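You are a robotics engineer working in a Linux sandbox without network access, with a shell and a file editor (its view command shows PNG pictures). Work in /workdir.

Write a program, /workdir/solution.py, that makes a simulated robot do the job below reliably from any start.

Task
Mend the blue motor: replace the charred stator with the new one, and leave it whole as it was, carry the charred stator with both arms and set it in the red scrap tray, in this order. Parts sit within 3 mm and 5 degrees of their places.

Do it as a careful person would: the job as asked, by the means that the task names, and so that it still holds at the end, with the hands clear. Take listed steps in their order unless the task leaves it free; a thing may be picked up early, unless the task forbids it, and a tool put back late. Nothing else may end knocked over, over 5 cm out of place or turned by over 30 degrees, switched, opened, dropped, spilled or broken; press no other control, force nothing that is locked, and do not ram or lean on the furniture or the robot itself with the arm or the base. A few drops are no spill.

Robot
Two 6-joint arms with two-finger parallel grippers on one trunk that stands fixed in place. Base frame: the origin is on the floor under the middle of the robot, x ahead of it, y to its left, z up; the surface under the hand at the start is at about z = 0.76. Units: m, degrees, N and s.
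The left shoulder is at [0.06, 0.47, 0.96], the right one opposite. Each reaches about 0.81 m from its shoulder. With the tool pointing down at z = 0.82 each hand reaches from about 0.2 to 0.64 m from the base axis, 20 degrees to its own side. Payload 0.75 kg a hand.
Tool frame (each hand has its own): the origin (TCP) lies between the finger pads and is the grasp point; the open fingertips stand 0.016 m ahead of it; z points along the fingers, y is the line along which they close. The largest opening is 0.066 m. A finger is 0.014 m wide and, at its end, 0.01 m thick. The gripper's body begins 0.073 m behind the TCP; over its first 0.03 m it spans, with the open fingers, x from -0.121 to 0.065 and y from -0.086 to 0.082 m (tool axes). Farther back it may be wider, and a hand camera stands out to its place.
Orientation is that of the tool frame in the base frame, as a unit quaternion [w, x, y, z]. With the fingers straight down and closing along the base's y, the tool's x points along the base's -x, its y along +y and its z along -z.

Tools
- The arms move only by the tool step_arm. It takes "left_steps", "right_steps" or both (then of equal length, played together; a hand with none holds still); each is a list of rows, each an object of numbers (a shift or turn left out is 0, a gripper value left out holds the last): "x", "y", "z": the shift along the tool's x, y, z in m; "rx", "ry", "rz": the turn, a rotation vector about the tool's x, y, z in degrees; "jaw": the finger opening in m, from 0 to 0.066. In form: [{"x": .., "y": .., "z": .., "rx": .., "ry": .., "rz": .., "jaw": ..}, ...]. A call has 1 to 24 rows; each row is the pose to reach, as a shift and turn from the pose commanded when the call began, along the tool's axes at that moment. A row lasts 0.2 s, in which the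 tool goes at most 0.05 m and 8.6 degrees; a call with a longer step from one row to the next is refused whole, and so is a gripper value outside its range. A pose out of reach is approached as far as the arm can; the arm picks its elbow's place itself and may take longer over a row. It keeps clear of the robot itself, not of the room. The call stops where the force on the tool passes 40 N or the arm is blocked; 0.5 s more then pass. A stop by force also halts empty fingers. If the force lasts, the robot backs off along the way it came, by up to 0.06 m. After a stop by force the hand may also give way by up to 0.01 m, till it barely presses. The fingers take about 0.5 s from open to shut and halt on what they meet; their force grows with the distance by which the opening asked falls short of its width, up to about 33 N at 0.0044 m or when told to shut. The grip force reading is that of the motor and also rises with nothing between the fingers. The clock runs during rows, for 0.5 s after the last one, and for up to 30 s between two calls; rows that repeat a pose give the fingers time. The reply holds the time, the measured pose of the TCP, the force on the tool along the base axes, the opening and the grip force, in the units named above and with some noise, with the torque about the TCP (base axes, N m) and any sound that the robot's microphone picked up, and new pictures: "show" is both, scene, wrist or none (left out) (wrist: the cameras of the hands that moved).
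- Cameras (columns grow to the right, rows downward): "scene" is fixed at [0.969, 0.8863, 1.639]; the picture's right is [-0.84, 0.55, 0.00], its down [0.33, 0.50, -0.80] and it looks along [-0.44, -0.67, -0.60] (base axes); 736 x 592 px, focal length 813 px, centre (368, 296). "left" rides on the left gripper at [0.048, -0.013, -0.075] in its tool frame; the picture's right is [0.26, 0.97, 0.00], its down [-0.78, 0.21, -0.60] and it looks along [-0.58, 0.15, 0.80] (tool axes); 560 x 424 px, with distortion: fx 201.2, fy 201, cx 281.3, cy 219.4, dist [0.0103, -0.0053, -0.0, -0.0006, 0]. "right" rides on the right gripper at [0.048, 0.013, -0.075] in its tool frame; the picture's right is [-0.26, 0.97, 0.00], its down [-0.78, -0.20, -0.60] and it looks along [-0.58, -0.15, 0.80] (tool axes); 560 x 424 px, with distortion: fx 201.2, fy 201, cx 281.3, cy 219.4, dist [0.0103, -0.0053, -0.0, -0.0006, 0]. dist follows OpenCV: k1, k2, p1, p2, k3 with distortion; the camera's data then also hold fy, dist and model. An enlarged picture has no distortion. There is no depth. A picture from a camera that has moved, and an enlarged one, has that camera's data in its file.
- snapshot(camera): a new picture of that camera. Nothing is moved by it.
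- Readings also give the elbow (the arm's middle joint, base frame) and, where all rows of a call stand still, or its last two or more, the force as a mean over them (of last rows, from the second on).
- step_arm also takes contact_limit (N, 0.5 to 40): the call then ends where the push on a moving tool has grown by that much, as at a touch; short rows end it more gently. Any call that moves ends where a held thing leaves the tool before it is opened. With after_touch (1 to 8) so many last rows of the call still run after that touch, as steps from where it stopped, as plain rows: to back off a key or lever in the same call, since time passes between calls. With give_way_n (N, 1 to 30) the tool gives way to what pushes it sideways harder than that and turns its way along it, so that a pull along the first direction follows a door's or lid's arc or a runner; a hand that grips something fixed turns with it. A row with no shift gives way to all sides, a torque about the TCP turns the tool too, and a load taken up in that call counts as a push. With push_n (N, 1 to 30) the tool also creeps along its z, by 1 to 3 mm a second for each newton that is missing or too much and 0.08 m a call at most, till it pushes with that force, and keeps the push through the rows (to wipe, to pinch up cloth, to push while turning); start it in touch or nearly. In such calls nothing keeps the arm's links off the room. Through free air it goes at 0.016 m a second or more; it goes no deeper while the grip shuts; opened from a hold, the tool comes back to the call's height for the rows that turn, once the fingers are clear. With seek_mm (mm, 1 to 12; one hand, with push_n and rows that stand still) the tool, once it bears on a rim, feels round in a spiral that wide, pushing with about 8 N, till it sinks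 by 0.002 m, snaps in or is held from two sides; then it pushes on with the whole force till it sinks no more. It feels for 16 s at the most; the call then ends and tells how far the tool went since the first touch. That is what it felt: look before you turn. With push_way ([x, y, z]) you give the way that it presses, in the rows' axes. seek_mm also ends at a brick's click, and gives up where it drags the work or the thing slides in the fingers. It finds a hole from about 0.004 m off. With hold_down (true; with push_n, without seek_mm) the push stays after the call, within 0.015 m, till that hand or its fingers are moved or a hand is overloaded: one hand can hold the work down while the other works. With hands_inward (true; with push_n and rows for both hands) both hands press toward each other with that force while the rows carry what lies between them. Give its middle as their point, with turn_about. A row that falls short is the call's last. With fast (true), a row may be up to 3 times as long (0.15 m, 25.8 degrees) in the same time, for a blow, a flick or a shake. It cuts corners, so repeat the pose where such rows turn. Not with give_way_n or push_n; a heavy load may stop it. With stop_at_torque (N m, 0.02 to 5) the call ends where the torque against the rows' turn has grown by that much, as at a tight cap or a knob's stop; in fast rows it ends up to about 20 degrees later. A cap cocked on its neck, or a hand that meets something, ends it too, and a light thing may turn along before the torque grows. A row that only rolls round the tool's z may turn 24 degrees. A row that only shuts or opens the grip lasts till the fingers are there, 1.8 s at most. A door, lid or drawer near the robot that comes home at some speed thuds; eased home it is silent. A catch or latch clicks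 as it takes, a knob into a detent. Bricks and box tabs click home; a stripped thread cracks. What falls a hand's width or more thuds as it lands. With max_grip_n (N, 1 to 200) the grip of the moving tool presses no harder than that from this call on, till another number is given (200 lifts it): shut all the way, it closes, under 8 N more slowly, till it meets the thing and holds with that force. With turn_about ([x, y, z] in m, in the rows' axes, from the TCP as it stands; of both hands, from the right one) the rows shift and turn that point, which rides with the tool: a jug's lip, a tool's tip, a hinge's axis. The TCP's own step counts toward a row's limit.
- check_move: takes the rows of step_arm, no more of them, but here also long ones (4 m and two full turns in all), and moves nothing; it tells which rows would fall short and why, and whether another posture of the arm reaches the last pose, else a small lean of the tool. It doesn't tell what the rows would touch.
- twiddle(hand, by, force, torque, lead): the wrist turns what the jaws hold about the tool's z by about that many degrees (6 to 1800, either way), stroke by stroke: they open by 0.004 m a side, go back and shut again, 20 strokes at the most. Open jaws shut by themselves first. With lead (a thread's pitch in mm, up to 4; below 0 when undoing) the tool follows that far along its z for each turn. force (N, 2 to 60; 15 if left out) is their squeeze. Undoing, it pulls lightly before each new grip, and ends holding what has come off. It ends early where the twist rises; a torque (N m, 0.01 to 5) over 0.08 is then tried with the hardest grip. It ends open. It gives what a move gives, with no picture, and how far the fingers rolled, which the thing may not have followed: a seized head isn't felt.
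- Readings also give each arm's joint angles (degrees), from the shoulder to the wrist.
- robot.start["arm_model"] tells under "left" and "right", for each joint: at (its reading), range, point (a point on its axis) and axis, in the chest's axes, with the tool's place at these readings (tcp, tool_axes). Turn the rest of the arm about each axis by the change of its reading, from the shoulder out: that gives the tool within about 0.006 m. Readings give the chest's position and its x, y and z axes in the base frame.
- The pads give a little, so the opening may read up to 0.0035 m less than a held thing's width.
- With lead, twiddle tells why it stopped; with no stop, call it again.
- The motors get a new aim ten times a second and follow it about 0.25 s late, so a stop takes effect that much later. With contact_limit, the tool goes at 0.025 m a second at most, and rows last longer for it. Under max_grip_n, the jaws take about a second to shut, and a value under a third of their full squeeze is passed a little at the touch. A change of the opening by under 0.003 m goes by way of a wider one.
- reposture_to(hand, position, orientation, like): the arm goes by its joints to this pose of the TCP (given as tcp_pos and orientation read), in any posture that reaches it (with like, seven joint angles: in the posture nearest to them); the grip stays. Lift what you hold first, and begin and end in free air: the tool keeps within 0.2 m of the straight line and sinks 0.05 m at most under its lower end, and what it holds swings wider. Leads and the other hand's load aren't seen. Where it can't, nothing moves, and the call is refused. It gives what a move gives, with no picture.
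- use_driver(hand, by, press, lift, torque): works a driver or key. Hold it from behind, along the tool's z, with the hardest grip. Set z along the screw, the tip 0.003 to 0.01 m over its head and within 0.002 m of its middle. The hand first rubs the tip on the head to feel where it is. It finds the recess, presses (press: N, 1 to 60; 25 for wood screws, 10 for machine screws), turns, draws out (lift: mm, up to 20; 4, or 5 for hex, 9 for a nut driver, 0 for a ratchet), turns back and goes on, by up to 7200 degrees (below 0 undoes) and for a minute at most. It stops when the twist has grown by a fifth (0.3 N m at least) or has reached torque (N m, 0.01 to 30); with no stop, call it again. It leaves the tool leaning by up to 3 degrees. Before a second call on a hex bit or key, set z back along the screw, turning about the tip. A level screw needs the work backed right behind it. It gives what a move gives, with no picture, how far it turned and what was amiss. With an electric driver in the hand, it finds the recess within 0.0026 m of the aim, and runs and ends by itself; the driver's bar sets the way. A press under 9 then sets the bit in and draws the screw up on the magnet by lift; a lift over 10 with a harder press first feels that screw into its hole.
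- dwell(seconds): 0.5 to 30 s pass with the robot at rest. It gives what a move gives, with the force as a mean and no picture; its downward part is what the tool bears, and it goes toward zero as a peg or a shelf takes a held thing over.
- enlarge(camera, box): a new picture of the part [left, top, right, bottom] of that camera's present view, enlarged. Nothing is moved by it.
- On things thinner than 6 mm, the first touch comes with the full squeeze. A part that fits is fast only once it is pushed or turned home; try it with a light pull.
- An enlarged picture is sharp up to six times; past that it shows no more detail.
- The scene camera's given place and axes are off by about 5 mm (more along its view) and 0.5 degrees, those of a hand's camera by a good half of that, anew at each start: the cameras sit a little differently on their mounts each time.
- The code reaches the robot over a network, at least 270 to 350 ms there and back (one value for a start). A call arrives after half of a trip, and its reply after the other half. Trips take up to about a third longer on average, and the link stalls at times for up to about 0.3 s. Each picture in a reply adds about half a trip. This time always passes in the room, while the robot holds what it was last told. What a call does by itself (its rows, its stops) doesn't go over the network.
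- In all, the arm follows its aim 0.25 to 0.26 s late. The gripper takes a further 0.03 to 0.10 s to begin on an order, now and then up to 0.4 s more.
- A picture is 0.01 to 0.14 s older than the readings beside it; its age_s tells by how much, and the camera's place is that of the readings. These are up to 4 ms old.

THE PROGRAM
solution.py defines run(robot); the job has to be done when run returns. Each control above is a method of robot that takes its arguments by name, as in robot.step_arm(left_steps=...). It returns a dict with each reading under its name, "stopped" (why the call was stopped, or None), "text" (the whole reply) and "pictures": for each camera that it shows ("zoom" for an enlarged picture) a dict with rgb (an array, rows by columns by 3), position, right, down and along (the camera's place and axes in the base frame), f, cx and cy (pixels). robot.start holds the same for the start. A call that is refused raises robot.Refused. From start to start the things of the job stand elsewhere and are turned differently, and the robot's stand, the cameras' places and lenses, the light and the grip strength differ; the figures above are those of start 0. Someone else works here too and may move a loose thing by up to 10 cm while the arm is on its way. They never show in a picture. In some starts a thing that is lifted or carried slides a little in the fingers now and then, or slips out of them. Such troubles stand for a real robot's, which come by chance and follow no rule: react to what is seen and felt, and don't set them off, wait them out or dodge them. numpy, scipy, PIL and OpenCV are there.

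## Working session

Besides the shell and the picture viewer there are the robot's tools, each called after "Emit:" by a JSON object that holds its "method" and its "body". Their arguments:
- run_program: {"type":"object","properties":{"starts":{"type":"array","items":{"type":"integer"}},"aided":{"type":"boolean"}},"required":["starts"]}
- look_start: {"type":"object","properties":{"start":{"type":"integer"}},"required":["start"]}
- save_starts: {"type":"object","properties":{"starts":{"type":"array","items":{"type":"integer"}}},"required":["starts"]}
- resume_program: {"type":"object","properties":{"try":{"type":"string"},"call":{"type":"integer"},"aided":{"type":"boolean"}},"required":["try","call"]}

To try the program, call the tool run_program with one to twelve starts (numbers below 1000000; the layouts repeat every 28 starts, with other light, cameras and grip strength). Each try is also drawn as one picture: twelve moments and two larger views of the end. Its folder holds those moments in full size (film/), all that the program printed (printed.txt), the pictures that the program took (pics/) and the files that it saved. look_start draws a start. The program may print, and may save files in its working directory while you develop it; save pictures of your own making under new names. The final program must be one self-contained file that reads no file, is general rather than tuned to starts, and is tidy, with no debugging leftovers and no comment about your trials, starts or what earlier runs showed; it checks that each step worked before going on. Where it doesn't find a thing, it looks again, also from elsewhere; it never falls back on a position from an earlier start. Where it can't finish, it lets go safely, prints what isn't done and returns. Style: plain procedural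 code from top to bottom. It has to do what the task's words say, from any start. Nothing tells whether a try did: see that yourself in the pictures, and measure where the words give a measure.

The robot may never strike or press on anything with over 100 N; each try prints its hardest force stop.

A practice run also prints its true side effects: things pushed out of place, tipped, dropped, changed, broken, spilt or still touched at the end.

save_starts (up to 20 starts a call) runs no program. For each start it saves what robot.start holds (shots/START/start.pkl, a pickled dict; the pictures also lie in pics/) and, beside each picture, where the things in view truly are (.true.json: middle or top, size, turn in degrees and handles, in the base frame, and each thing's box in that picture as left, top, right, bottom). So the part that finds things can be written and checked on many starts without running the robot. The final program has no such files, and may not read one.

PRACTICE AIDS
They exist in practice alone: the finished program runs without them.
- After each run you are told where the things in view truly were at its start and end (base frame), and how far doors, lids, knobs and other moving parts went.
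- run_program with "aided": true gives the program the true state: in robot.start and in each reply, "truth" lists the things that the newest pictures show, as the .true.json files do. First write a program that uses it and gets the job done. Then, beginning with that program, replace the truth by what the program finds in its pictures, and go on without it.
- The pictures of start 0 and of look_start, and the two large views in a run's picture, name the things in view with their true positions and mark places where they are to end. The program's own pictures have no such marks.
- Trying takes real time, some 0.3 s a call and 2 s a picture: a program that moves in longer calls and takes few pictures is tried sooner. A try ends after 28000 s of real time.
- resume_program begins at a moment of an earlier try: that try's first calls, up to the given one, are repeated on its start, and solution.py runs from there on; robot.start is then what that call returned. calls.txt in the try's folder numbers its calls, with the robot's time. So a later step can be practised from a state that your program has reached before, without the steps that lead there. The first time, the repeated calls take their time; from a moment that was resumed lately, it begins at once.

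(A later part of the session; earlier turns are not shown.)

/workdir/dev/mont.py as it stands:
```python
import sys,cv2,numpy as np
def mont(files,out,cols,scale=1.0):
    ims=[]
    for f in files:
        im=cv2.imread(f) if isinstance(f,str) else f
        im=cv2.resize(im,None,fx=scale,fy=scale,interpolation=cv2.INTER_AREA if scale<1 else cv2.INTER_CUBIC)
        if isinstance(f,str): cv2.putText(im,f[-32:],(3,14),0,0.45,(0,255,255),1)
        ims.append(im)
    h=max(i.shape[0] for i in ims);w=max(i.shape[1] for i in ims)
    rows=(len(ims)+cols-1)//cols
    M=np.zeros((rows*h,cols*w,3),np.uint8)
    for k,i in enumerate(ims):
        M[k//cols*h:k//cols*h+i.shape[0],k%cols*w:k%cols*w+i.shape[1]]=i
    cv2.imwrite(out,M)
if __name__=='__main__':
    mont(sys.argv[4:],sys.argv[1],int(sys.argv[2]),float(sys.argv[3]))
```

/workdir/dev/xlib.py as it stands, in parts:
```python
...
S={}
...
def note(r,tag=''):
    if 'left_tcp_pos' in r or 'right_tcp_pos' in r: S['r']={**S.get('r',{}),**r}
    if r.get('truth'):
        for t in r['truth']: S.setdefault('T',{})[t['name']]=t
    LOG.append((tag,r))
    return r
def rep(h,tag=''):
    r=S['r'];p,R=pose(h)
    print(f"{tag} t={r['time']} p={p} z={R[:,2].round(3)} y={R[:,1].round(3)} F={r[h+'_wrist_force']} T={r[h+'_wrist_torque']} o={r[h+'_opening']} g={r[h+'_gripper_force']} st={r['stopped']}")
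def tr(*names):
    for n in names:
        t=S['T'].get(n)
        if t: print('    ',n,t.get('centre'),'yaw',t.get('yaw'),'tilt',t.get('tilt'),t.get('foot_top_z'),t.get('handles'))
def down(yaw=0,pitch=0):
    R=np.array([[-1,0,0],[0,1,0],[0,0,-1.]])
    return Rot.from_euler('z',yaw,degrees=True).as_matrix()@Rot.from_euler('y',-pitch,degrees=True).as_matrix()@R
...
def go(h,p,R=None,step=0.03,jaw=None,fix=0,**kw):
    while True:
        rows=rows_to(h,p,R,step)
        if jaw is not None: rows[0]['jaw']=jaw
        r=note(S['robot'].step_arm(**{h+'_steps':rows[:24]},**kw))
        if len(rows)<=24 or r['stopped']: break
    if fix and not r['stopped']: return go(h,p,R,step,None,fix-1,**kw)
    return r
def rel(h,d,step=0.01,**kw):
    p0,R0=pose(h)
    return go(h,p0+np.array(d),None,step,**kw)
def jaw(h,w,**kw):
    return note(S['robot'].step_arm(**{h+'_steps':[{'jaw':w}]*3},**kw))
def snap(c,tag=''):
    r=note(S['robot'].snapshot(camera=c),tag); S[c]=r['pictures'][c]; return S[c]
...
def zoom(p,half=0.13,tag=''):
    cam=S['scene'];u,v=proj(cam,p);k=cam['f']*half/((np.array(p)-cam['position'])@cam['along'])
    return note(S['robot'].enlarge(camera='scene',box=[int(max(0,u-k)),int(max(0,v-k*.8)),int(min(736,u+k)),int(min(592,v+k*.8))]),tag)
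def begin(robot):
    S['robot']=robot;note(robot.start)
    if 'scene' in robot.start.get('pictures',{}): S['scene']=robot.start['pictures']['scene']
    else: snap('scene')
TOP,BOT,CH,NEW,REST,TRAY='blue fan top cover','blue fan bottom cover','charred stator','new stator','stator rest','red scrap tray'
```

```bash
cd /workdir; cat runs/008_start10/calls.txt | tail -4; d=$(ls -d runs/* | tail -1); head -30 $d/printed.txt | cut -c1-200; python3 dev/mont.py dev/m1.png 3 0.85 $d/pics/*zoom.png
```

```text
11 17.1 s enlarge
12 18.6 s step_arm
13 20.4 s step_arm
14 20.7 s enlarge
up t=23.8 p=[ 0.551  -0.2358  0.9555] z=[-0.03  -0.02  -0.999] y=[ 0.004  1.    -0.02 ] F=[4.3, 2.3, -7.6] T=[0.14, -0.16, 0.01] o=0.0423 g=32.0 st=None
     blue fan top cover [0.549, -0.238, 0.922] yaw -103.0 tilt 5 [0.89, 0.955] None
     blue fan bottom cover [0.548, -0.236, 0.778] yaw -100.0 tilt 0 [0.76, 0.796] None
     charred stator [0.547, -0.236, 0.837] yaw -99.0 tilt 0 [0.765, 0.91] [[0.547, -0.236, 0.873]]
     blue fan rotor ring [0.548, -0.236, 0.793] yaw -100.0 tilt 0 [0.78, 0.805] None
over t=28.4 p=[ 0.5278 -0.6201  0.9831] z=[ 0.034  0.032 -0.999] y=[0.001 0.999 0.032] F=[-9.7, 4.0, -5.3] T=[-0.11, -0.11, -0.01] o=0.0423 g=32.0 st=None
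     blue fan top cover [0.526, -0.618, 0.951] yaw -102.0 tilt 7 [0.913, 0.989] None
     blue fan bottom cover [0.547, -0.24, 0.778] yaw -99.0 tilt 0 [0.76, 0.796] None
     charred stator [0.547, -0.24, 0.837] yaw -100.0 tilt 0 [0.765, 0.91] [[0.547, -0.24, 0.873]]
     blue fan rotor ring [0.547, -0.24, 0.793] yaw -99.0 tilt 0 [0.78, 0.805] None
down t=33.1 p=[ 0.5355 -0.6187  0.8467] z=[ 0.016  0.    -1.   ] y=[-0.002  1.    -0.   ] F=[2.6, -0.8, 0.0] T=[0.06, 0.18, 0.0] o=0.0 g=25.3 st=stopped in row 1 (right hand): the held thing left the 
     blue fan top cover [0.539, -0.605, 0.795] yaw -107.0 tilt 8 [0.755, 0.836] None
     blue fan top cover [0.539, -0.605, 0.795] yaw -107.0 tilt 8 [0.755, 0.836] None
grip t=48.6 p=[ 0.5453 -0.2362  0.8763] z=[ 0.002  0.002 -1.   ] y=[-0.006  1.     0.002] F=[-4.9, -0.9, 0.7] T=[0.31, -0.14, -0.05] o=0.0146 g=33.3 st=None
up t=50.3 p=[ 0.5445 -0.2365  0.8766] z=[-0.004 -0.    -1.   ] y=[-0.006  1.     0.   ] F=[-4.7, -0.8, -6.7] T=[0.44, -0.48, 0.01] o=0.0147 g=33.1 st=None
up t=51.3 p=[ 0.5418 -0.2381  0.8766] z=[-0.018 -0.006 -1.   ] y=[-0.004  1.    -0.006] F=[-8.1, -2.4, -9.9] T=[0.32, -0.34, 0.04] o=0.0147 g=32.7 st=None
up t=52.4 p=[ 0.541  -0.2389  0.8792] z=[-0.024 -0.01  -1.   ] y=[-0.004  1.    -0.01 ] F=[-7.7, -3.6, -11.3] T=[0.33, -0.39, -0.02] o=0.0146 g=32.9 st=None
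up t=53.5 p=[ 0.5406 -0.2412  0.8818] z=[-0.034 -0.014 -0.999] y=[-0.     1.    -0.014] F=[-7.9, -3.9, -11.5] T=[0.23, -0.15, -0.05] o=0.0146 g=33.2 st=None
up t=54.6 p=[ 0.5401 -0.2417  0.8852] z=[-0.038 -0.018 -0.999] y=[-0.     1.    -0.018] F=[-6.1, -2.6, -12.1] T=[0.24, -0.16, -0.01] o=0.0146 g=33.6 st=None
up t=55.6 p=[ 0.54   -0.2419  0.8889] z=[-0.042 -0.02  -0.999] y=[-0.    1.   -0.02] F=[-4.2, -1.4, -13.1] T=[0.26, -0.19, -0.05] o=0.0146 g=33.4 st=None
up t=56.7 p=[ 0.5398 -0.2419  0.8924] z=[-0.046 -0.022 -0.999] y=[-0.001  1.    -0.022] F=[-2.1, -1.5, -12.9] T=[0.27, -0.2, 0.0] o=0.0146 g=33.1 st=None
     blue fan bottom cover [0.54, -0.248, 0.778] yaw -99.0 tilt 0 [0.76, 0.796] None
     charred stator [0.539, -0.246, 0.854] yaw -99.0 tilt 5 [0.775, 0.934] [[0.54, -0.243, 0.89]]
     blue fan rotor ring [0.54, -0.248, 0.793] yaw -99.0 tilt 0 [0.78, 0.805] None
up t=59.4 p=[ 0.54   -0.2424  0.9429] z=[-0.062 -0.028 -0.998] y=[-0.001  1.    -0.028] F=[5.1, 1.9, -14.5] T=[0.22, -0.15, -0.01] o=0.0146 g=32.9 st=None
     blue fan bottom cover [0.54, -0.248, 0.778] yaw -99.0 tilt 0 [0.76, 0.796] None
     charred stator [0.538, -0.246, 0.906] yaw -100.0 tilt 6 [0.825, 0.987] [[0.54, -0.243, 0.941]]
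     blue fan rotor ring [0.54, -0.248, 0.793] yaw -99.0 tilt 0 [0.78, 0.805] None
over t=61.8 p=[ 0.535  -0.2571  0.9169] z=[-0.113 -0.045 -0.993] y=[-0.016  0.999 -0.043] F=[-12.3, -5.2, -10.8] T=[0.19, -0.23, -0.01] o=0.0146 g=33.1 st=stopped in row 3 (right hand): the force on t
down t=66.7 p=[ 0.5199 -0.3972  0.9039] z=[ 0.008  0.032 -0.999] y=[-0.022  0.999  0.032] F=[7.5, 6.5, 4.4] T=[0.69, 0.55, 0.01] o=0.0147 g=33.3 st=None
```

View /workdir/dev/m1.png

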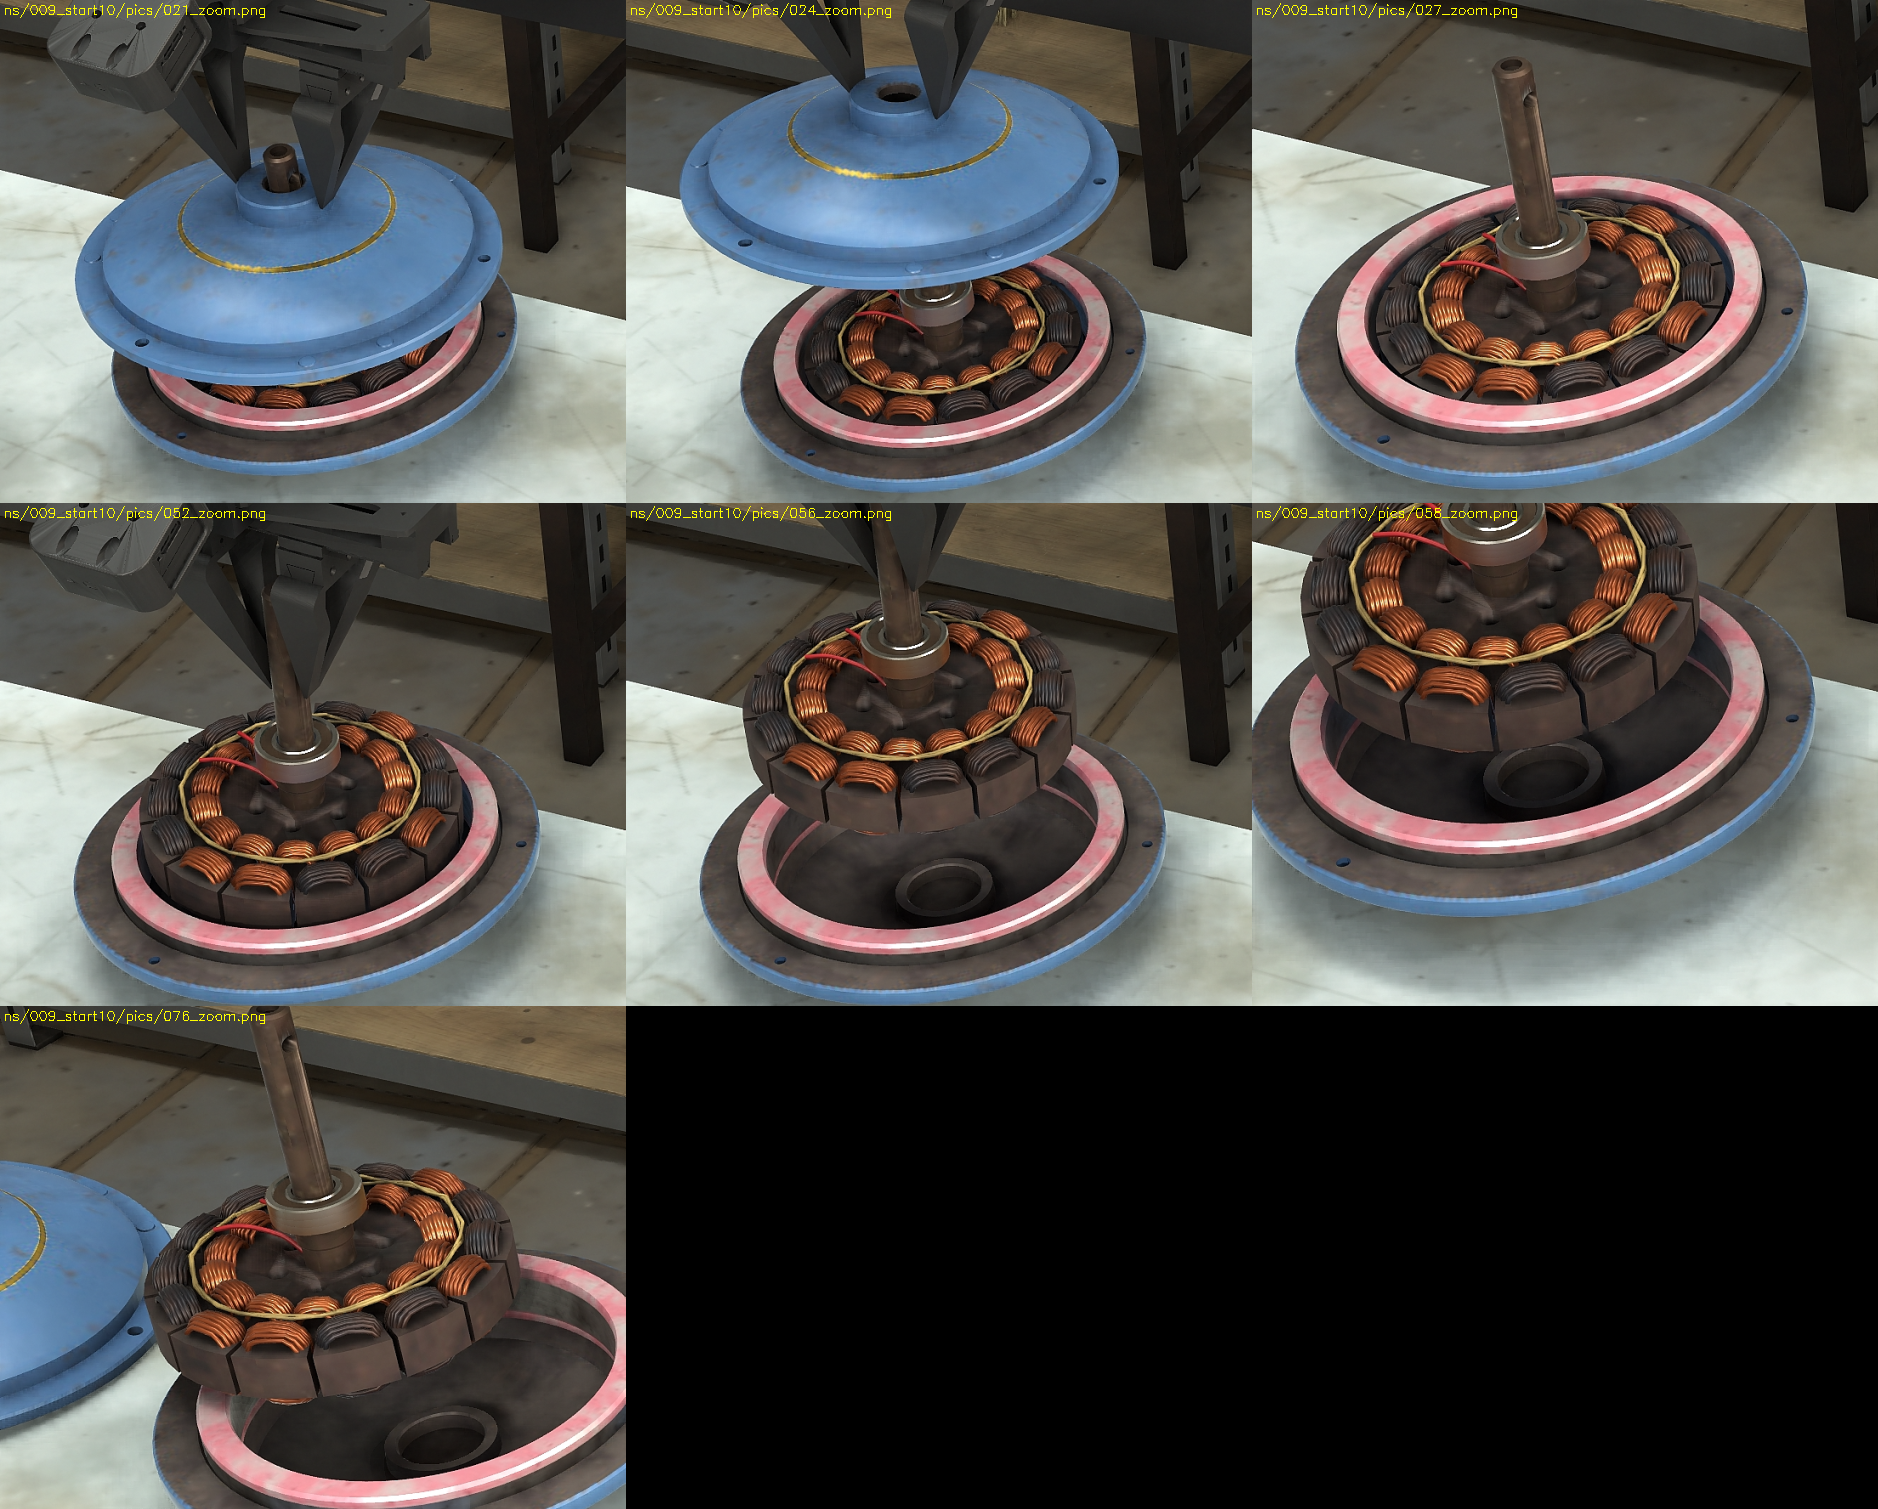

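```bash
cd /workdir; grep -n -e ' 48.6' -e ' 59.4' runs/009_start10/calls.txt; cat > dev/x7.py <<'E'
RING='blue fan rotor ring'
def run(robot):
    begin(robot)
    h='right'
    rep(h,'start')
    for k in range(5):
        r=rel(h,[0,0,0.02],step=0.004);rep(h,'up')
    note(robot.dwell(seconds=5));rep(h,'dwell');snap('scene');tr(CH,BOT)
    for k in range(5):
        r=rel(h,[0,0,-0.02],step=0.004);rep(h,'dn')
    jaw(h,0.05);snap('scene');tr(CH,BOT)
E
cat dev/xlib.py dev/x7.py > solution.py
```

```text
32:32 48.6 s step_arm
42:42 59.4 s step_arm
```

Emit:
{"method": "resume_program", "body": {"try": "runs/009_start10", "call": 32, "aided": true}}

```text
start 10: the program ran to its end; ended at 78 s after 15 calls; force stops 0; side effects: mf burnt was carried with one hand; picture: runs/010_start10/film.png
truly, at the start (base frame, m): blue fan bottom cover middle [0.551, -0.234, 0.778], turned -95.0 degrees; new stator middle [0.53, 0.024, 0.853], turned -94.0 degrees; blue fan top cover middle [0.551, -0.234, 0.818], turned -95.0 degrees; charred stator middle [0.551, -0.234, 0.837], turned -95.0 degrees; scrap top [0.592, 0.274, 0.764], turned -88.0 degrees; stator rest middle [0.53, 0.024, 0.775], turned -94.0 degrees; red scrap tray middle [0.592, 0.274, 0.777], turned -88.0 degrees
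truly, at the end (base frame, m): blue fan bottom cover middle [0.54, -0.245, 0.778], turned -99.0 degrees; new stator middle [0.53, 0.024, 0.853], turned -94.0 degrees; blue fan rotor ring middle [0.54, -0.245, 0.793], turned -99.0 degrees; blue fan top cover middle [0.534, -0.604, 0.795], turned -103.0 degrees; charred stator middle [0.53, -0.244, 0.841], turned -99.0 degrees; scrap top [0.592, 0.274, 0.764], turned -88.0 degrees; tare key middle [0.754, -0.142, 0.781], slid to -0.0 (shut 0.0, open 0.002); stator rest middle [0.53, 0.024, 0.775], turned -94.0 degrees; grey fan top cover middle [0.808, -0.378, 0.833], turned 130.0 degrees; grey fan stator middle [0.808, -0.378, 0.853], turned 130.0 degrees; grey fan bottom cover middle [0.808, -0.378, 0.794], turned 130.0 degrees; notebook middle [0.84, -0.341, 0.768], turned 50.0 degrees; wire scale middle [0.844, -0.175, 0.777], turned 70.0 degrees; steel scale pan middle [0.91, -0.204, 0.816], turned 90.0 degrees; fan canopy middle [0.885, -0.067, 0.785], turned 90.0 degrees; red scrap tray middle [0.592, 0.274, 0.777], turned -88.0 degrees
truly, parts that move: tare key slides from 0 (shut) to 2 (open) mm: -0 at the start, -0 to -0 on the way, -0 at the end
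start t=47.9 p=[ 0.5459 -0.2345  0.8753] z=[ 0.008  0.002 -1.   ] y=[-0.006  1.     0.002] F=[0.7, 0.0, 5.1] T=[0.06, 0.3, -0.01] o=0.0143 g=33.3 st=None
up t=50.5 p=[ 0.5415 -0.2371  0.8797] z=[-0.018 -0.012 -1.   ] y=[-0.004  1.    -0.012] F=[-8.0, -4.4, -9.9] T=[0.27, -0.26, 0.02] o=0.0143 g=33.0 st=None
up t=52.6 p=[ 0.5408 -0.2381  0.8921] z=[-0.034 -0.02  -0.999] y=[-0.002  1.    -0.02 ] F=[-5.3, -2.9, -11.9] T=[0.18, -0.22, 0.03] o=0.0143 g=33.0 st=None
up t=54.7 p=[ 0.5406 -0.2384  0.9055] z=[-0.042 -0.022 -0.999] y=[-0.002  1.    -0.022] F=[-0.8, -0.2, -14.0] T=[0.19, -0.21, 0.01] o=0.0143 g=32.6 st=None
up t=56.8 p=[ 0.5404 -0.2389  0.9222] z=[-0.048 -0.026 -0.999] y=[-0.003  1.    -0.026] F=[1.5, 0.7, -15.1] T=[0.18, -0.24, 0.02] o=0.0143 g=33.5 st=None
up t=58.9 p=[ 0.5402 -0.2387  0.9412] z=[-0.05  -0.026 -0.998] y=[-0.003  1.    -0.026] F=[3.6, 2.0, -14.9] T=[0.24, -0.2, -0.01] o=0.0143 g=33.5 st=None
dwell t=64.7 p=[ 0.5408 -0.2385  0.9439] z=[-0.046 -0.024 -0.999] y=[-0.003  1.    -0.024] F=[4.9, 1.7, -13.2] T=[0.18, -0.14, 0.0] o=0.0143 g=33.0 st=None
     charred stator [0.539, -0.242, 0.907] yaw -100.0 tilt 6 [0.826, 0.987] [[0.541, -0.239, 0.942]]
     blue fan bottom cover [0.541, -0.245, 0.778] yaw -99.0 tilt 0 [0.76, 0.796] None
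dn t=67.4 p=[ 0.5419 -0.2377  0.929 ] z=[-0.036 -0.02  -0.999] y=[-0.002  1.    -0.02 ] F=[13.2, 6.5, -9.6] T=[0.02, 0.14, 0.0] o=0.0143 g=33.3 st=None
dn t=69.5 p=[ 0.5423 -0.2373  0.9141] z=[-0.03  -0.016 -0.999] y=[-0.002  1.    -0.016] F=[8.4, 4.6, -9.2] T=[0.04, 0.11, 0.01] o=0.0143 g=32.9 st=None
dn t=71.5 p=[ 0.5418 -0.2376  0.898 ] z=[-0.022 -0.014 -1.   ] y=[-0.004  1.    -0.014] F=[4.3, 1.5, -8.1] T=[0.03, 0.15, -0.02] o=0.0143 g=32.9 st=None
dn t=73.7 p=[ 0.5433 -0.2371  0.8853] z=[-0.012 -0.006 -1.   ] y=[-0.004  1.    -0.006] F=[0.1, -0.4, -7.2] T=[0.02, 0.13, -0.04] o=0.0143 g=33.4 st=None
dn t=75.8 p=[ 0.5467 -0.237   0.8813] z=[ 0.008 -0.004 -1.   ] y=[-0.004  1.    -0.004] F=[-0.3, 0.1, 14.2] T=[-0.39, 0.4, -0.01] o=0.0144 g=33.0 st=None
     charred stator [0.53, -0.244, 0.841] yaw -99.0 tilt 10 [0.757, 0.925] [[0.524, -0.243, 0.876]]
     blue fan bottom cover [0.54, -0.245, 0.778] yaw -99.0 tilt 0 [0.76, 0.796] None
```

```bash
cd /workdir; cat > dev/x8.py <<'E'
def run(robot):
    r=robot.step_arm(left_steps=[{'jaw':0}]*8,right_steps=[{'jaw':0}]*8)
    print('G',r['left_gripper_force'],r['right_gripper_force'],r['left_opening'],r['right_opening'])
    r=robot.step_arm(left_steps=[{'jaw':0.03}]*5,right_steps=[{'jaw':0.03}]*5,show='wrist')
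E
cat dev/xlib.py dev/x8.py > solution.py; cat > dev/edge.py <<'E'
import pickle,numpy as np,cv2,sys
def top(cam,z,x0=0.3,x1=0.9,y0=-0.9,y1=0.6,res=0.002):
    xs=np.arange(x1,x0,-res);ys=np.arange(y1,y0,-res)
    X,Y=np.meshgrid(xs,ys,indexing='ij');d=np.stack([X,Y,np.full_like(X,z)],-1)-cam['position']
    w=d@cam['along'];u=cam['cx']+cam['f']*(d@cam['right'])/w;v=cam['cy']+cam['f']*(d@cam['down'])/w
    im=cv2.remap(cam['rgb'][...,::-1].copy(),u.astype('f'),v.astype('f'),cv2.INTER_LINEAR)
    for x in np.arange(0.4,0.9,0.1): cv2.line(im,(0,int(round((x1-x)/res))),(2000,int(round((x1-x)/res))),(0,255,0),1)
    for y in np.arange(-0.8,0.6,0.2): cv2.line(im,(int(round((y1-y)/res)),0),(int(round((y1-y)/res)),2000),(0,255,0),1)
    for sy in(0.47,-0.47): cv2.circle(im,(int((y1-sy)/res),int((x1-0.06)/res)),int(0.76/res),(255,0,255),1)
    return im
if __name__=='__main__':
    from mont import mont
    ims=[]
    for s in sys.argv[1:]:
        im=top(pickle.load(open(f'shots/{s}/start.pkl','rb'))['pictures']['scene'],0.76);cv2.putText(im,s,(5,20),0,0.7,(0,255,255),2);ims.append(im)
    mont(ims,'dev/m1.png',3,0.85)
E
python3 dev/edge.py 0 5 6 9 11 16 18 22 27 20 26 8
```

```text
(no output)
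```

Emit:
{"method": "run_program", "body": {"starts": [7,8,11,16,22,27]}}

```text
start 7: the program ran to its end; ended at 6 s after 2 calls; force stops 0; side effects: none; picture: runs/011_start7/film.png
truly, at the start (base frame, m): blue fan bottom cover middle [0.49, -0.181, 0.778], turned -71.0 degrees; new stator middle [0.526, 0.032, 0.853], turned -88.0 degrees; blue fan top cover middle [0.49, -0.181, 0.818], turned -71.0 degrees; charred stator middle [0.49, -0.181, 0.837], turned -71.0 degrees; scrap top [0.52, 0.256, 0.764], turned -95.0 degrees; stator rest middle [0.526, 0.032, 0.775], turned -88.0 degrees; red scrap tray middle [0.52, 0.256, 0.777], turned -95.0 degrees; wire brush middle [0.685, 0.17, 0.78], turned 87.0 degrees
truly, at the end (base frame, m): blue fan bottom cover middle [0.49, -0.181, 0.778], turned -71.0 degrees; new stator middle [0.526, 0.032, 0.853], turned -88.0 degrees; blue fan top cover middle [0.49, -0.181, 0.818], turned -71.0 degrees; charred stator middle [0.49, -0.181, 0.837], turned -71.0 degrees; scrap top [0.52, 0.256, 0.764], turned -95.0 degrees; stator rest middle [0.526, 0.032, 0.775], turned -88.0 degrees; red scrap tray middle [0.52, 0.256, 0.777], turned -95.0 degrees; wire brush middle [0.685, 0.17, 0.78], turned 87.0 degrees
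G 15.4 15.7 0.0001 0.0003

start 8: the program ran to its end; ended at 5 s after 2 calls; force stops 0; side effects: none; picture: runs/011_start8/film.png
truly, at the start (base frame, m): blue fan bottom cover middle [0.558, -0.193, 0.778], turned -92.0 degrees; new stator middle [0.571, -0.003, 0.853], turned -91.0 degrees; blue fan top cover middle [0.558, -0.193, 0.818], turned -92.0 degrees; charred stator middle [0.558, -0.193, 0.837], turned -92.0 degrees; scrap top [0.581, 0.195, 0.764], turned -82.0 degrees; stator rest middle [0.571, -0.003, 0.775], turned -91.0 degrees; red scrap tray middle [0.581, 0.195, 0.777], turned -82.0 degrees
truly, at the end (base frame, m): blue fan bottom cover middle [0.558, -0.193, 0.778], turned -92.0 degrees; new stator middle [0.571, -0.003, 0.853], turned -91.0 degrees; blue fan top cover middle [0.558, -0.193, 0.818], turned -92.0 degrees; charred stator middle [0.558, -0.193, 0.837], turned -92.0 degrees; scrap top [0.581, 0.195, 0.764], turned -82.0 degrees; stator rest middle [0.571, -0.003, 0.775], turned -91.0 degrees; red scrap tray middle [0.581, 0.195, 0.777], turned -82.0 degrees
G 25.5 26.1 0.0 0.0002

start 11: the program ran to its end; ended at 5 s after 2 calls; force stops 0; side effects: none; picture: runs/011_start11/film.png
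truly, at the start (base frame, m): blue fan bottom cover middle [0.509, -0.346, 0.778], turned -91.0 degrees; new stator middle [0.524, -0.048, 0.853], turned -117.0 degrees; blue fan top cover middle [0.509, -0.346, 0.818], turned -91.0 degrees; charred stator middle [0.509, -0.346, 0.837], turned -91.0 degrees; scrap top [0.51, 0.207, 0.764], turned -87.0 degrees; stator rest middle [0.524, -0.048, 0.775], turned -117.0 degrees; red scrap tray middle [0.51, 0.207, 0.777], turned -87.0 degrees; wire brush middle [0.685, 0.12, 0.78], turned 87.0 degrees
truly, at the end (base frame, m): blue fan bottom cover middle [0.509, -0.346, 0.778], turned -91.0 degrees; new stator middle [0.524, -0.048, 0.853], turned -117.0 degrees; blue fan top cover middle [0.509, -0.346, 0.818], turned -91.0 degrees; charred stator middle [0.509, -0.346, 0.837], turned -91.0 degrees; scrap top [0.51, 0.207, 0.764], turned -87.0 degrees; stator rest middle [0.524, -0.048, 0.775], turned -117.0 degrees; red scrap tray middle [0.51, 0.207, 0.777], turned -87.0 degrees; wire brush middle [0.685, 0.12, 0.78], turned 87.0 degrees
G 17.6 18.7 0.0 0.0

start 16: the program ran to its end; ended at 6 s after 2 calls; force stops 0; side effects: none; picture: runs/011_start16/film.png
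truly, at the start (base frame, m): blue fan bottom cover middle [0.585, -0.268, 0.778], turned -109.0 degrees; new stator middle [0.571, -0.017, 0.853], turned -76.0 degrees; blue fan top cover middle [0.585, -0.268, 0.818], turned -109.0 degrees; charred stator middle [0.585, -0.268, 0.837], turned -109.0 degrees; scrap top [0.616, 0.275, 0.764], turned -92.0 degrees; stator rest middle [0.571, -0.017, 0.775], turned -76.0 degrees; red scrap tray middle [0.616, 0.275, 0.777], turned -92.0 degrees
truly, at the end (base frame, m): blue fan bottom cover middle [0.585, -0.268, 0.778], turned -109.0 degrees; new stator middle [0.571, -0.017, 0.853], turned -76.0 degrees; blue fan top cover middle [0.585, -0.268, 0.818], turned -109.0 degrees; charred stator middle [0.585, -0.268, 0.837], turned -109.0 degrees; scrap top [0.616, 0.275, 0.764], turned -92.0 degrees; stator rest middle [0.571, -0.017, 0.775], turned -76.0 degrees; red scrap tray middle [0.616, 0.275, 0.777], turned -92.0 degrees
G 16.3 17.0 0.0 0.0

start 22: the program ran to its end; ended at 5 s after 2 calls; force stops 0; side effects: none; picture: runs/011_start22/film.png
truly, at the start (base frame, m): blue fan bottom cover middle [0.511, -0.199, 0.778], turned -94.0 degrees; new stator middle [0.508, 0.046, 0.853], turned -112.0 degrees; blue fan top cover middle [0.511, -0.199, 0.818], turned -94.0 degrees; charred stator middle [0.511, -0.199, 0.837], turned -94.0 degrees; scrap top [0.541, 0.29, 0.764], turned -86.0 degrees; black cone middle [0.46, -0.83, 0.778], turned -90.0 degrees; cone holder middle [0.49, -0.83, 0.768], turned 0.0 degrees; brass thumb nut middle [0.52, -0.83, 0.783], turned -90.0 degrees; stator rest middle [0.508, 0.046, 0.775], turned -112.0 degrees; sample former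 set middle [0.54, -0.735, 0.823], turned -90.0 degrees
truly, at the end (base frame, m): blue fan bottom cover middle [0.511, -0.199, 0.778], turned -94.0 degrees; new stator middle [0.508, 0.046, 0.853], turned -112.0 degrees; blue fan top cover middle [0.511, -0.199, 0.818], turned -94.0 degrees; charred stator middle [0.511, -0.199, 0.837], turned -94.0 degrees; scrap top [0.541, 0.29, 0.764], turned -86.0 degrees; black cone middle [0.46, -0.83, 0.778], turned -90.0 degrees; cone holder middle [0.49, -0.83, 0.768], turned 0.0 degrees; stator rest middle [0.508, 0.046, 0.775], turned -112.0 degrees; brass thumb nut middle [0.52, -0.83, 0.783], turned -90.0 degrees; sample former set middle [0.54, -0.735, 0.823], turned -90.0 degrees
G 20.7 21.0 0.0 0.0001

start 27: the program ran to its end; ended at 5 s after 2 calls; force stops 0; side effects: none; picture: runs/011_start27/film.png
truly, at the start (base frame, m): blue fan bottom cover middle [0.497, -0.254, 0.778], turned -94.0 degrees; new stator middle [0.463, -0.056, 0.853], turned -88.0 degrees; blue fan top cover middle [0.497, -0.254, 0.818], turned -94.0 degrees; charred stator middle [0.497, -0.254, 0.837], turned -94.0 degrees; scrap top [0.53, 0.188, 0.764], turned -102.0 degrees; stator rest middle [0.463, -0.056, 0.775], turned -88.0 degrees; red scrap tray middle [0.53, 0.188, 0.777], turned -102.0 degrees; tare key middle [0.704, -0.242, 0.781], slid to -0.0 (shut 0.0, open 0.002); grey fan top cover middle [0.758, -0.478, 0.833], turned 130.0 degrees; grey fan stator middle [0.758, -0.478, 0.853], turned 130.0 degrees; grey fan bottom cover middle [0.758, -0.478, 0.794], turned 130.0 degrees
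truly, at the end (base frame, m): blue fan bottom cover middle [0.497, -0.254, 0.778], turned -94.0 degrees; new stator middle [0.463, -0.056, 0.853], turned -88.0 degrees; blue fan top cover middle [0.497, -0.254, 0.818], turned -94.0 degrees; charred stator middle [0.497, -0.254, 0.837], turned -94.0 degrees; scrap top [0.53, 0.188, 0.764], turned -102.0 degrees; stator rest middle [0.463, -0.056, 0.775], turned -88.0 degrees; red scrap tray middle [0.53, 0.188, 0.777], turned -102.0 degrees; tare key middle [0.704, -0.242, 0.781], slid to -0.0 (shut 0.0, open 0.002); grey fan top cover middle [0.758, -0.478, 0.833], turned 130.0 degrees; grey fan stator middle [0.758, -0.478, 0.853], turned 130.0 degrees; grey fan bottom cover middle [0.758, -0.478, 0.794], turned 130.0 degrees
truly, parts that move: tare key slides from 0 (shut) to 2 (open) mm: -0 at the start, -0 to -0 on the way, -0 at the end
G 16.4 16.5 0.0 0.0
```

View /workdir/dev/m1.png

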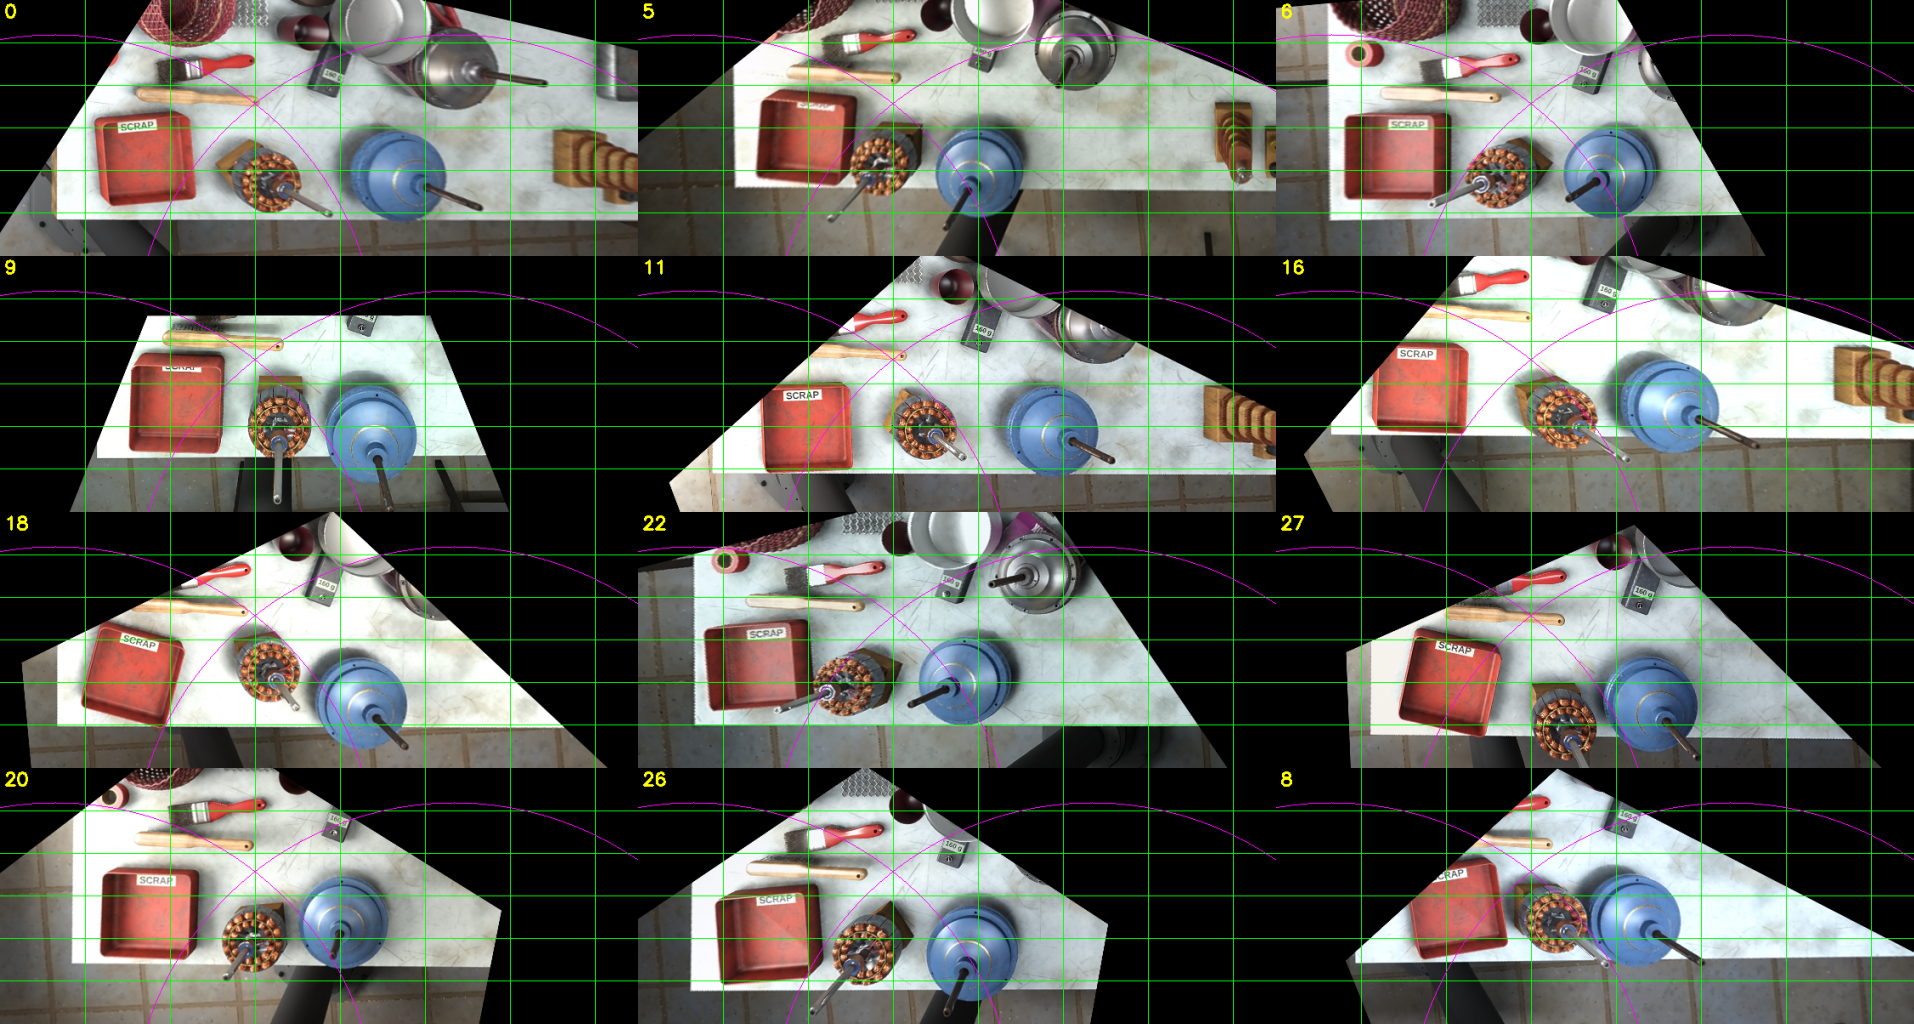

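```bash
cd /workdir; cat > dev/x9.py <<'E'
def run(robot):
    begin(robot)
    h='right'
    go(h,[0.52,-0.52,0.86],down(0),fix=1);snap(h)
    note(robot.enlarge(camera=h,box=[190,135,380,279]))
    jaw(h,0.015);jaw(h,0.015);snap(h)
    note(robot.enlarge(camera=h,box=[220,135,360,241]))
    zoom([0.52,-0.52,0.87],0.05)
    jaw(h,0.066)
    go(h,[0.45,-0.3,1.0],down(20,20))
    c=np.array(S['T'][NEW]['centre'])
    go('left',[0.33,0.3,1.02],down(0))
    yaw=np.degrees(np.arctan2(c[1]+0.47,c[0]-0.06));u=np.array([np.cos(np.radians(yaw)),np.sin(np.radians(yaw)),0])
    R=down(yaw,40)
    go(h,c*[1,1,0]+[0,0,0.96]-0.04*u,R,fix=1);rep(h,'pre');snap(h)
    go(h,c*[1,1,0]+[0,0,0.90],R,fix=1,step=0.01);rep(h,'at');snap(h)
    jaw(h,0);rep(h,'grip');snap(h);zoom(c,0.11)
    for k in range(5):
        r=rel(h,[0,0,0.02],step=0.004);rep(h,'up')
    snap(h);zoom(c,0.13);tr(NEW,REST)
    note(robot.step_arm(left_steps=[{}]));
    v=np.array([-np.sin(np.radians(yaw)),np.cos(np.radians(yaw)),0])
    go('left',[c[0]-0.05,c[1]+0.19,0.86],down(-70,65));rep('left','look');snap('left');note(robot.enlarge(camera='left',box=[170,0,400,174]))
    go('left',[0.33,0.3,1.02],down(0))
    go(h,[0.53,-0.22,0.99],None,step=0.01);rep(h,'mid');zoom(c-[0,0,0.07],0.08)
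    go(h,[0.53,-0.42,0.99],down(10,40),step=0.01);rep(h,'over')
    go(h,[0.53,-0.42,0.90],None,step=0.005);rep(h,'low');snap('scene');snap(h);tr(NEW)
    for k in range(5):
        r=rel(h,[0,0,-0.007],step=0.004);rep(h,'dn')
    snap('scene');tr(NEW)
    jaw(h,0.04);snap(h);snap('scene');tr(NEW);zoom([0.53,-0.42,0.82],0.11)
E
cat dev/xlib.py dev/x9.py > solution.py
```

```text
(no output)
```

Emit:
{"method": "run_program", "body": {"starts": [7], "aided": true}}

```text
start 7: the program ran to its end; ended at 79 s after 50 calls; force stops 0; side effects: none; picture: runs/012_start7/film.png
truly, at the start (base frame, m): blue fan bottom cover middle [0.49, -0.181, 0.778], turned -71.0 degrees; new stator middle [0.526, 0.032, 0.853], turned -88.0 degrees; blue fan top cover middle [0.49, -0.181, 0.818], turned -71.0 degrees; charred stator middle [0.49, -0.181, 0.837], turned -71.0 degrees; scrap top [0.52, 0.256, 0.764], turned -95.0 degrees; stator rest middle [0.526, 0.032, 0.775], turned -88.0 degrees; red scrap tray middle [0.52, 0.256, 0.777], turned -95.0 degrees; wire brush middle [0.685, 0.17, 0.78], turned 87.0 degrees
truly, at the end (base frame, m): blue fan bottom cover middle [0.49, -0.181, 0.778], turned -71.0 degrees; new stator middle [0.522, 0.026, 0.853], turned -87.0 degrees; blue fan top cover middle [0.49, -0.181, 0.818], turned -71.0 degrees; charred stator middle [0.49, -0.181, 0.837], turned -71.0 degrees; scrap top [0.52, 0.256, 0.764], turned -95.0 degrees; grey fan top cover middle [0.758, -0.378, 0.833], turned 130.0 degrees; grey fan stator middle [0.758, -0.378, 0.853], turned 130.0 degrees; grey fan bottom cover middle [0.758, -0.378, 0.794], turned 130.0 degrees; notebook middle [0.79, -0.341, 0.768], turned 50.0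 degrees; red scrap tray middle [0.52, 0.256, 0.777], turned -95.0 degrees; sample former set middle [0.54, -0.735, 0.823], turned -90.0 degrees; tare key middle [0.704, -0.142, 0.781], slid to -0.0 (shut 0.0, open 0.002); combination pliers handle middle [0.87, -0.442, 0.767], turned to 0.0 degrees (shut 0.0, open 32.0); wire scale middle [0.794, -0.175, 0.777], turned 70.0 degrees; steel scale pan middle [0.86, -0.204, 0.816], turned 90.0 degrees; stator rest middle [0.521, 0.025, 0.775], turned -88.0 degrees
truly, parts that move: tare key slides from 0 (shut) to 2 (open) mm: -0 at the start, -0 to -0 on the way, -0 at the end; combination pliers handle turns from 0 (shut) to 32 (open) degrees: 0 at the start, 0 to 0 on the way, 0 at the end; turn counter turns from 0 (shut) to 360 (open) degrees: 0 at the start, 0 to 0 on the way, 0 at the end
.0281 0.9013] z=[ 0.405  0.43  -0.807] y=[-0.733  0.68  -0.005] F=[-4.0, -2.8, -13.8] T=[0.19, -0.18, 0.01] o=0.0147 g=20.4 st=None
up t=36.6 p=[0.5231 0.0324 0.9388] z=[ 0.425  0.454 -0.784] y=[-0.733  0.68  -0.003] F=[0.3, 0.1, -3.8] T=[0.07, 0.0, -0.02] o=0.0002 g=15.8 st=None
up t=37.8 p=[0.5243 0.0315 0.9408] z=[ 0.427  0.452 -0.783] y=[-0.732  0.681 -0.006] F=[0.3, 0.5, 0.3] T=[0.07, 0.04, 0.02] o=0.0002 g=15.9 st=stopped in row 1 (right hand): the held thing left the tool; the commanded pose is now the measured one
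up t=39.9 p=[0.5229 0.0302 0.9504] z=[ 0.417  0.445 -0.792] y=[-0.733  0.68  -0.004] F=[-4.7, -5.6, -3.4] T=[0.12, -0.2, 0.01] o=0.0002 g=15.5 st=None
     new stator [0.522, 0.026, 0.853] yaw -87.0 tilt 0 [0.781, 0.926] [[0.522, 0.026, 0.889]]
     stator rest [0.521, 0.025, 0.775] yaw -88.0 tilt 0 [0.76, 0.79] None
look t=45.6 p=[0.4734 0.2222 0.8619] z=[ 0.307 -0.849 -0.431] y=[ 0.94   0.341 -0.003] F=[-4.0, 0.9, 2.9] T=[0.18, 0.0, 0.06] o=0.066 g=0.0 st=None
mid t=57.5 p=[ 0.5297 -0.2206  0.9903] z=[ 0.419  0.458 -0.784] y=[-0.732  0.681  0.006] F=[9.2, 4.8, -0.3] T=[0.01, -0.21, -0.05] o=0.0002 g=15.7 st=None
over t=63.0 p=[ 0.5287 -0.4186  0.9908] z=[ 0.631  0.123 -0.766] y=[-0.178  0.984  0.012] F=[9.4, 0.0, 0.2] T=[0.05, 0.15, 0.02] o=0.0002 g=15.7 st=None
low t=67.7 p=[ 0.5318 -0.4201  0.9105] z=[ 0.647  0.126 -0.752] y=[-0.177  0.984  0.012] F=[1.0, -0.3, 3.7] T=[-0.04, 0.15, 0.07] o=0.0002 g=15.4 st=None
     new stator [0.522, 0.026, 0.853] yaw -87.0 tilt 0 [0.781, 0.926] [[0.522, 0.026, 0.889]]
dn t=70.1 p=[ 0.5319 -0.4204  0.9033] z=[ 0.647  0.123 -0.753] y=[-0.174  0.985  0.011] F=[1.8, -0.6, 4.2] T=[0.01, 0.15, 0.1] o=0.0002 g=15.4 st=None
dn t=71.3 p=[ 0.5324 -0.4204  0.8964] z=[ 0.649  0.123 -0.751] y=[-0.174  0.985  0.011] F=[1.6, -0.3, 2.3] T=[-0.02, 0.13, 0.09] o=0.0002 g=15.9 st=None
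dn t=72.6 p=[ 0.5323 -0.4201  0.8889] z=[ 0.647  0.126 -0.752] y=[-0.177  0.984  0.012] F=[0.8, -0.2, 2.6] T=[-0.01, 0.12, 0.06] o=0.0002 g=15.1 st=None
dn t=73.9 p=[ 0.5333 -0.4206  0.8821] z=[ 0.648  0.126 -0.751] y=[-0.177  0.984  0.012] F=[2.1, -1.0, 2.2] T=[0.04, 0.14, 0.13] o=0.0002 g=15.8 st=None
dn t=75.2 p=[ 0.533  -0.4206  0.8757] z=[ 0.649  0.125 -0.751] y=[-0.175  0.984  0.013] F=[0.3, -0.8, 2.5] T=[0.05, 0.11, 0.15] o=0.0002 g=15.1 st=None
     new stator [0.522, 0.026, 0.853] yaw -87.0 tilt 0 [0.781, 0.926] [[0.522, 0.026, 0.889]]
     new stator [0.522, 0.026, 0.853] yaw -87.0 tilt 0 [0.781, 0.926] [[0.522, 0.026, 0.889]]
```

```bash
cd /workdir; d=$(ls -d runs/* | tail -1); head -12 $d/printed.txt | cut -c1-200; python3 dev/mont.py dev/m1.png 3 0.85 $d/pics/*zoom.png
```

```text
pre t=22.3 p=[0.4982 0.0033 0.9614] z=[ 0.439  0.473 -0.764] y=[-0.735  0.678 -0.002] F=[-7.2, -7.8, -1.4] T=[-0.12, 0.06, 0.02] o=0.0665 g=0.0 st=None
at t=26.4 p=[0.5284 0.0341 0.9004] z=[ 0.443  0.471 -0.763] y=[-0.728  0.686  0.001] F=[0.5, 1.1, 1.2] T=[0.08, 0.03, 0.0] o=0.0665 g=0.0 st=None
grip t=29.4 p=[0.526  0.0359 0.8996] z=[ 0.442  0.471 -0.763] y=[-0.731  0.682 -0.003] F=[1.0, 2.5, 2.8] T=[-0.25, 0.19, -0.04] o=0.0147 g=19.6 st=None
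up t=32.5 p=[0.5232 0.0329 0.9   ] z=[ 0.424  0.454 -0.784] y=[-0.734  0.679 -0.004] F=[-1.4, -3.0, -6.5] T=[0.24, -0.24, -0.02] o=0.0148 g=20.2 st=None
up t=34.6 p=[0.5201 0.0281 0.9013] z=[ 0.405  0.43  -0.807] y=[-0.733  0.68  -0.005] F=[-4.0, -2.8, -13.8] T=[0.19, -0.18, 0.01] o=0.0147 g=20.4 st=None
up t=36.6 p=[0.5231 0.0324 0.9388] z=[ 0.425  0.454 -0.784] y=[-0.733  0.68  -0.003] F=[0.3, 0.1, -3.8] T=[0.07, 0.0, -0.02] o=0.0002 g=15.8 st=None
up t=37.8 p=[0.5243 0.0315 0.9408] z=[ 0.427  0.452 -0.783] y=[-0.732  0.681 -0.006] F=[0.3, 0.5, 0.3] T=[0.07, 0.04, 0.02] o=0.0002 g=15.9 st=stopped in row 1 (right hand): the held thing left the to
up t=39.9 p=[0.5229 0.0302 0.9504] z=[ 0.417  0.445 -0.792] y=[-0.733  0.68  -0.004] F=[-4.7, -5.6, -3.4] T=[0.12, -0.2, 0.01] o=0.0002 g=15.5 st=None
     new stator [0.522, 0.026, 0.853] yaw -87.0 tilt 0 [0.781, 0.926] [[0.522, 0.026, 0.889]]
     stator rest [0.521, 0.025, 0.775] yaw -88.0 tilt 0 [0.76, 0.79] None
look t=45.6 p=[0.4734 0.2222 0.8619] z=[ 0.307 -0.849 -0.431] y=[ 0.94   0.341 -0.003] F=[-4.0, 0.9, 2.9] T=[0.18, 0.0, 0.06] o=0.066 g=0.0 st=None
mid t=57.5 p=[ 0.5297 -0.2206  0.9903] z=[ 0.419  0.458 -0.784] y=[-0.732  0.681  0.006] F=[9.2, 4.8, -0.3] T=[0.01, -0.21, -0.05] o=0.0002 g=15.7 st=None
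```

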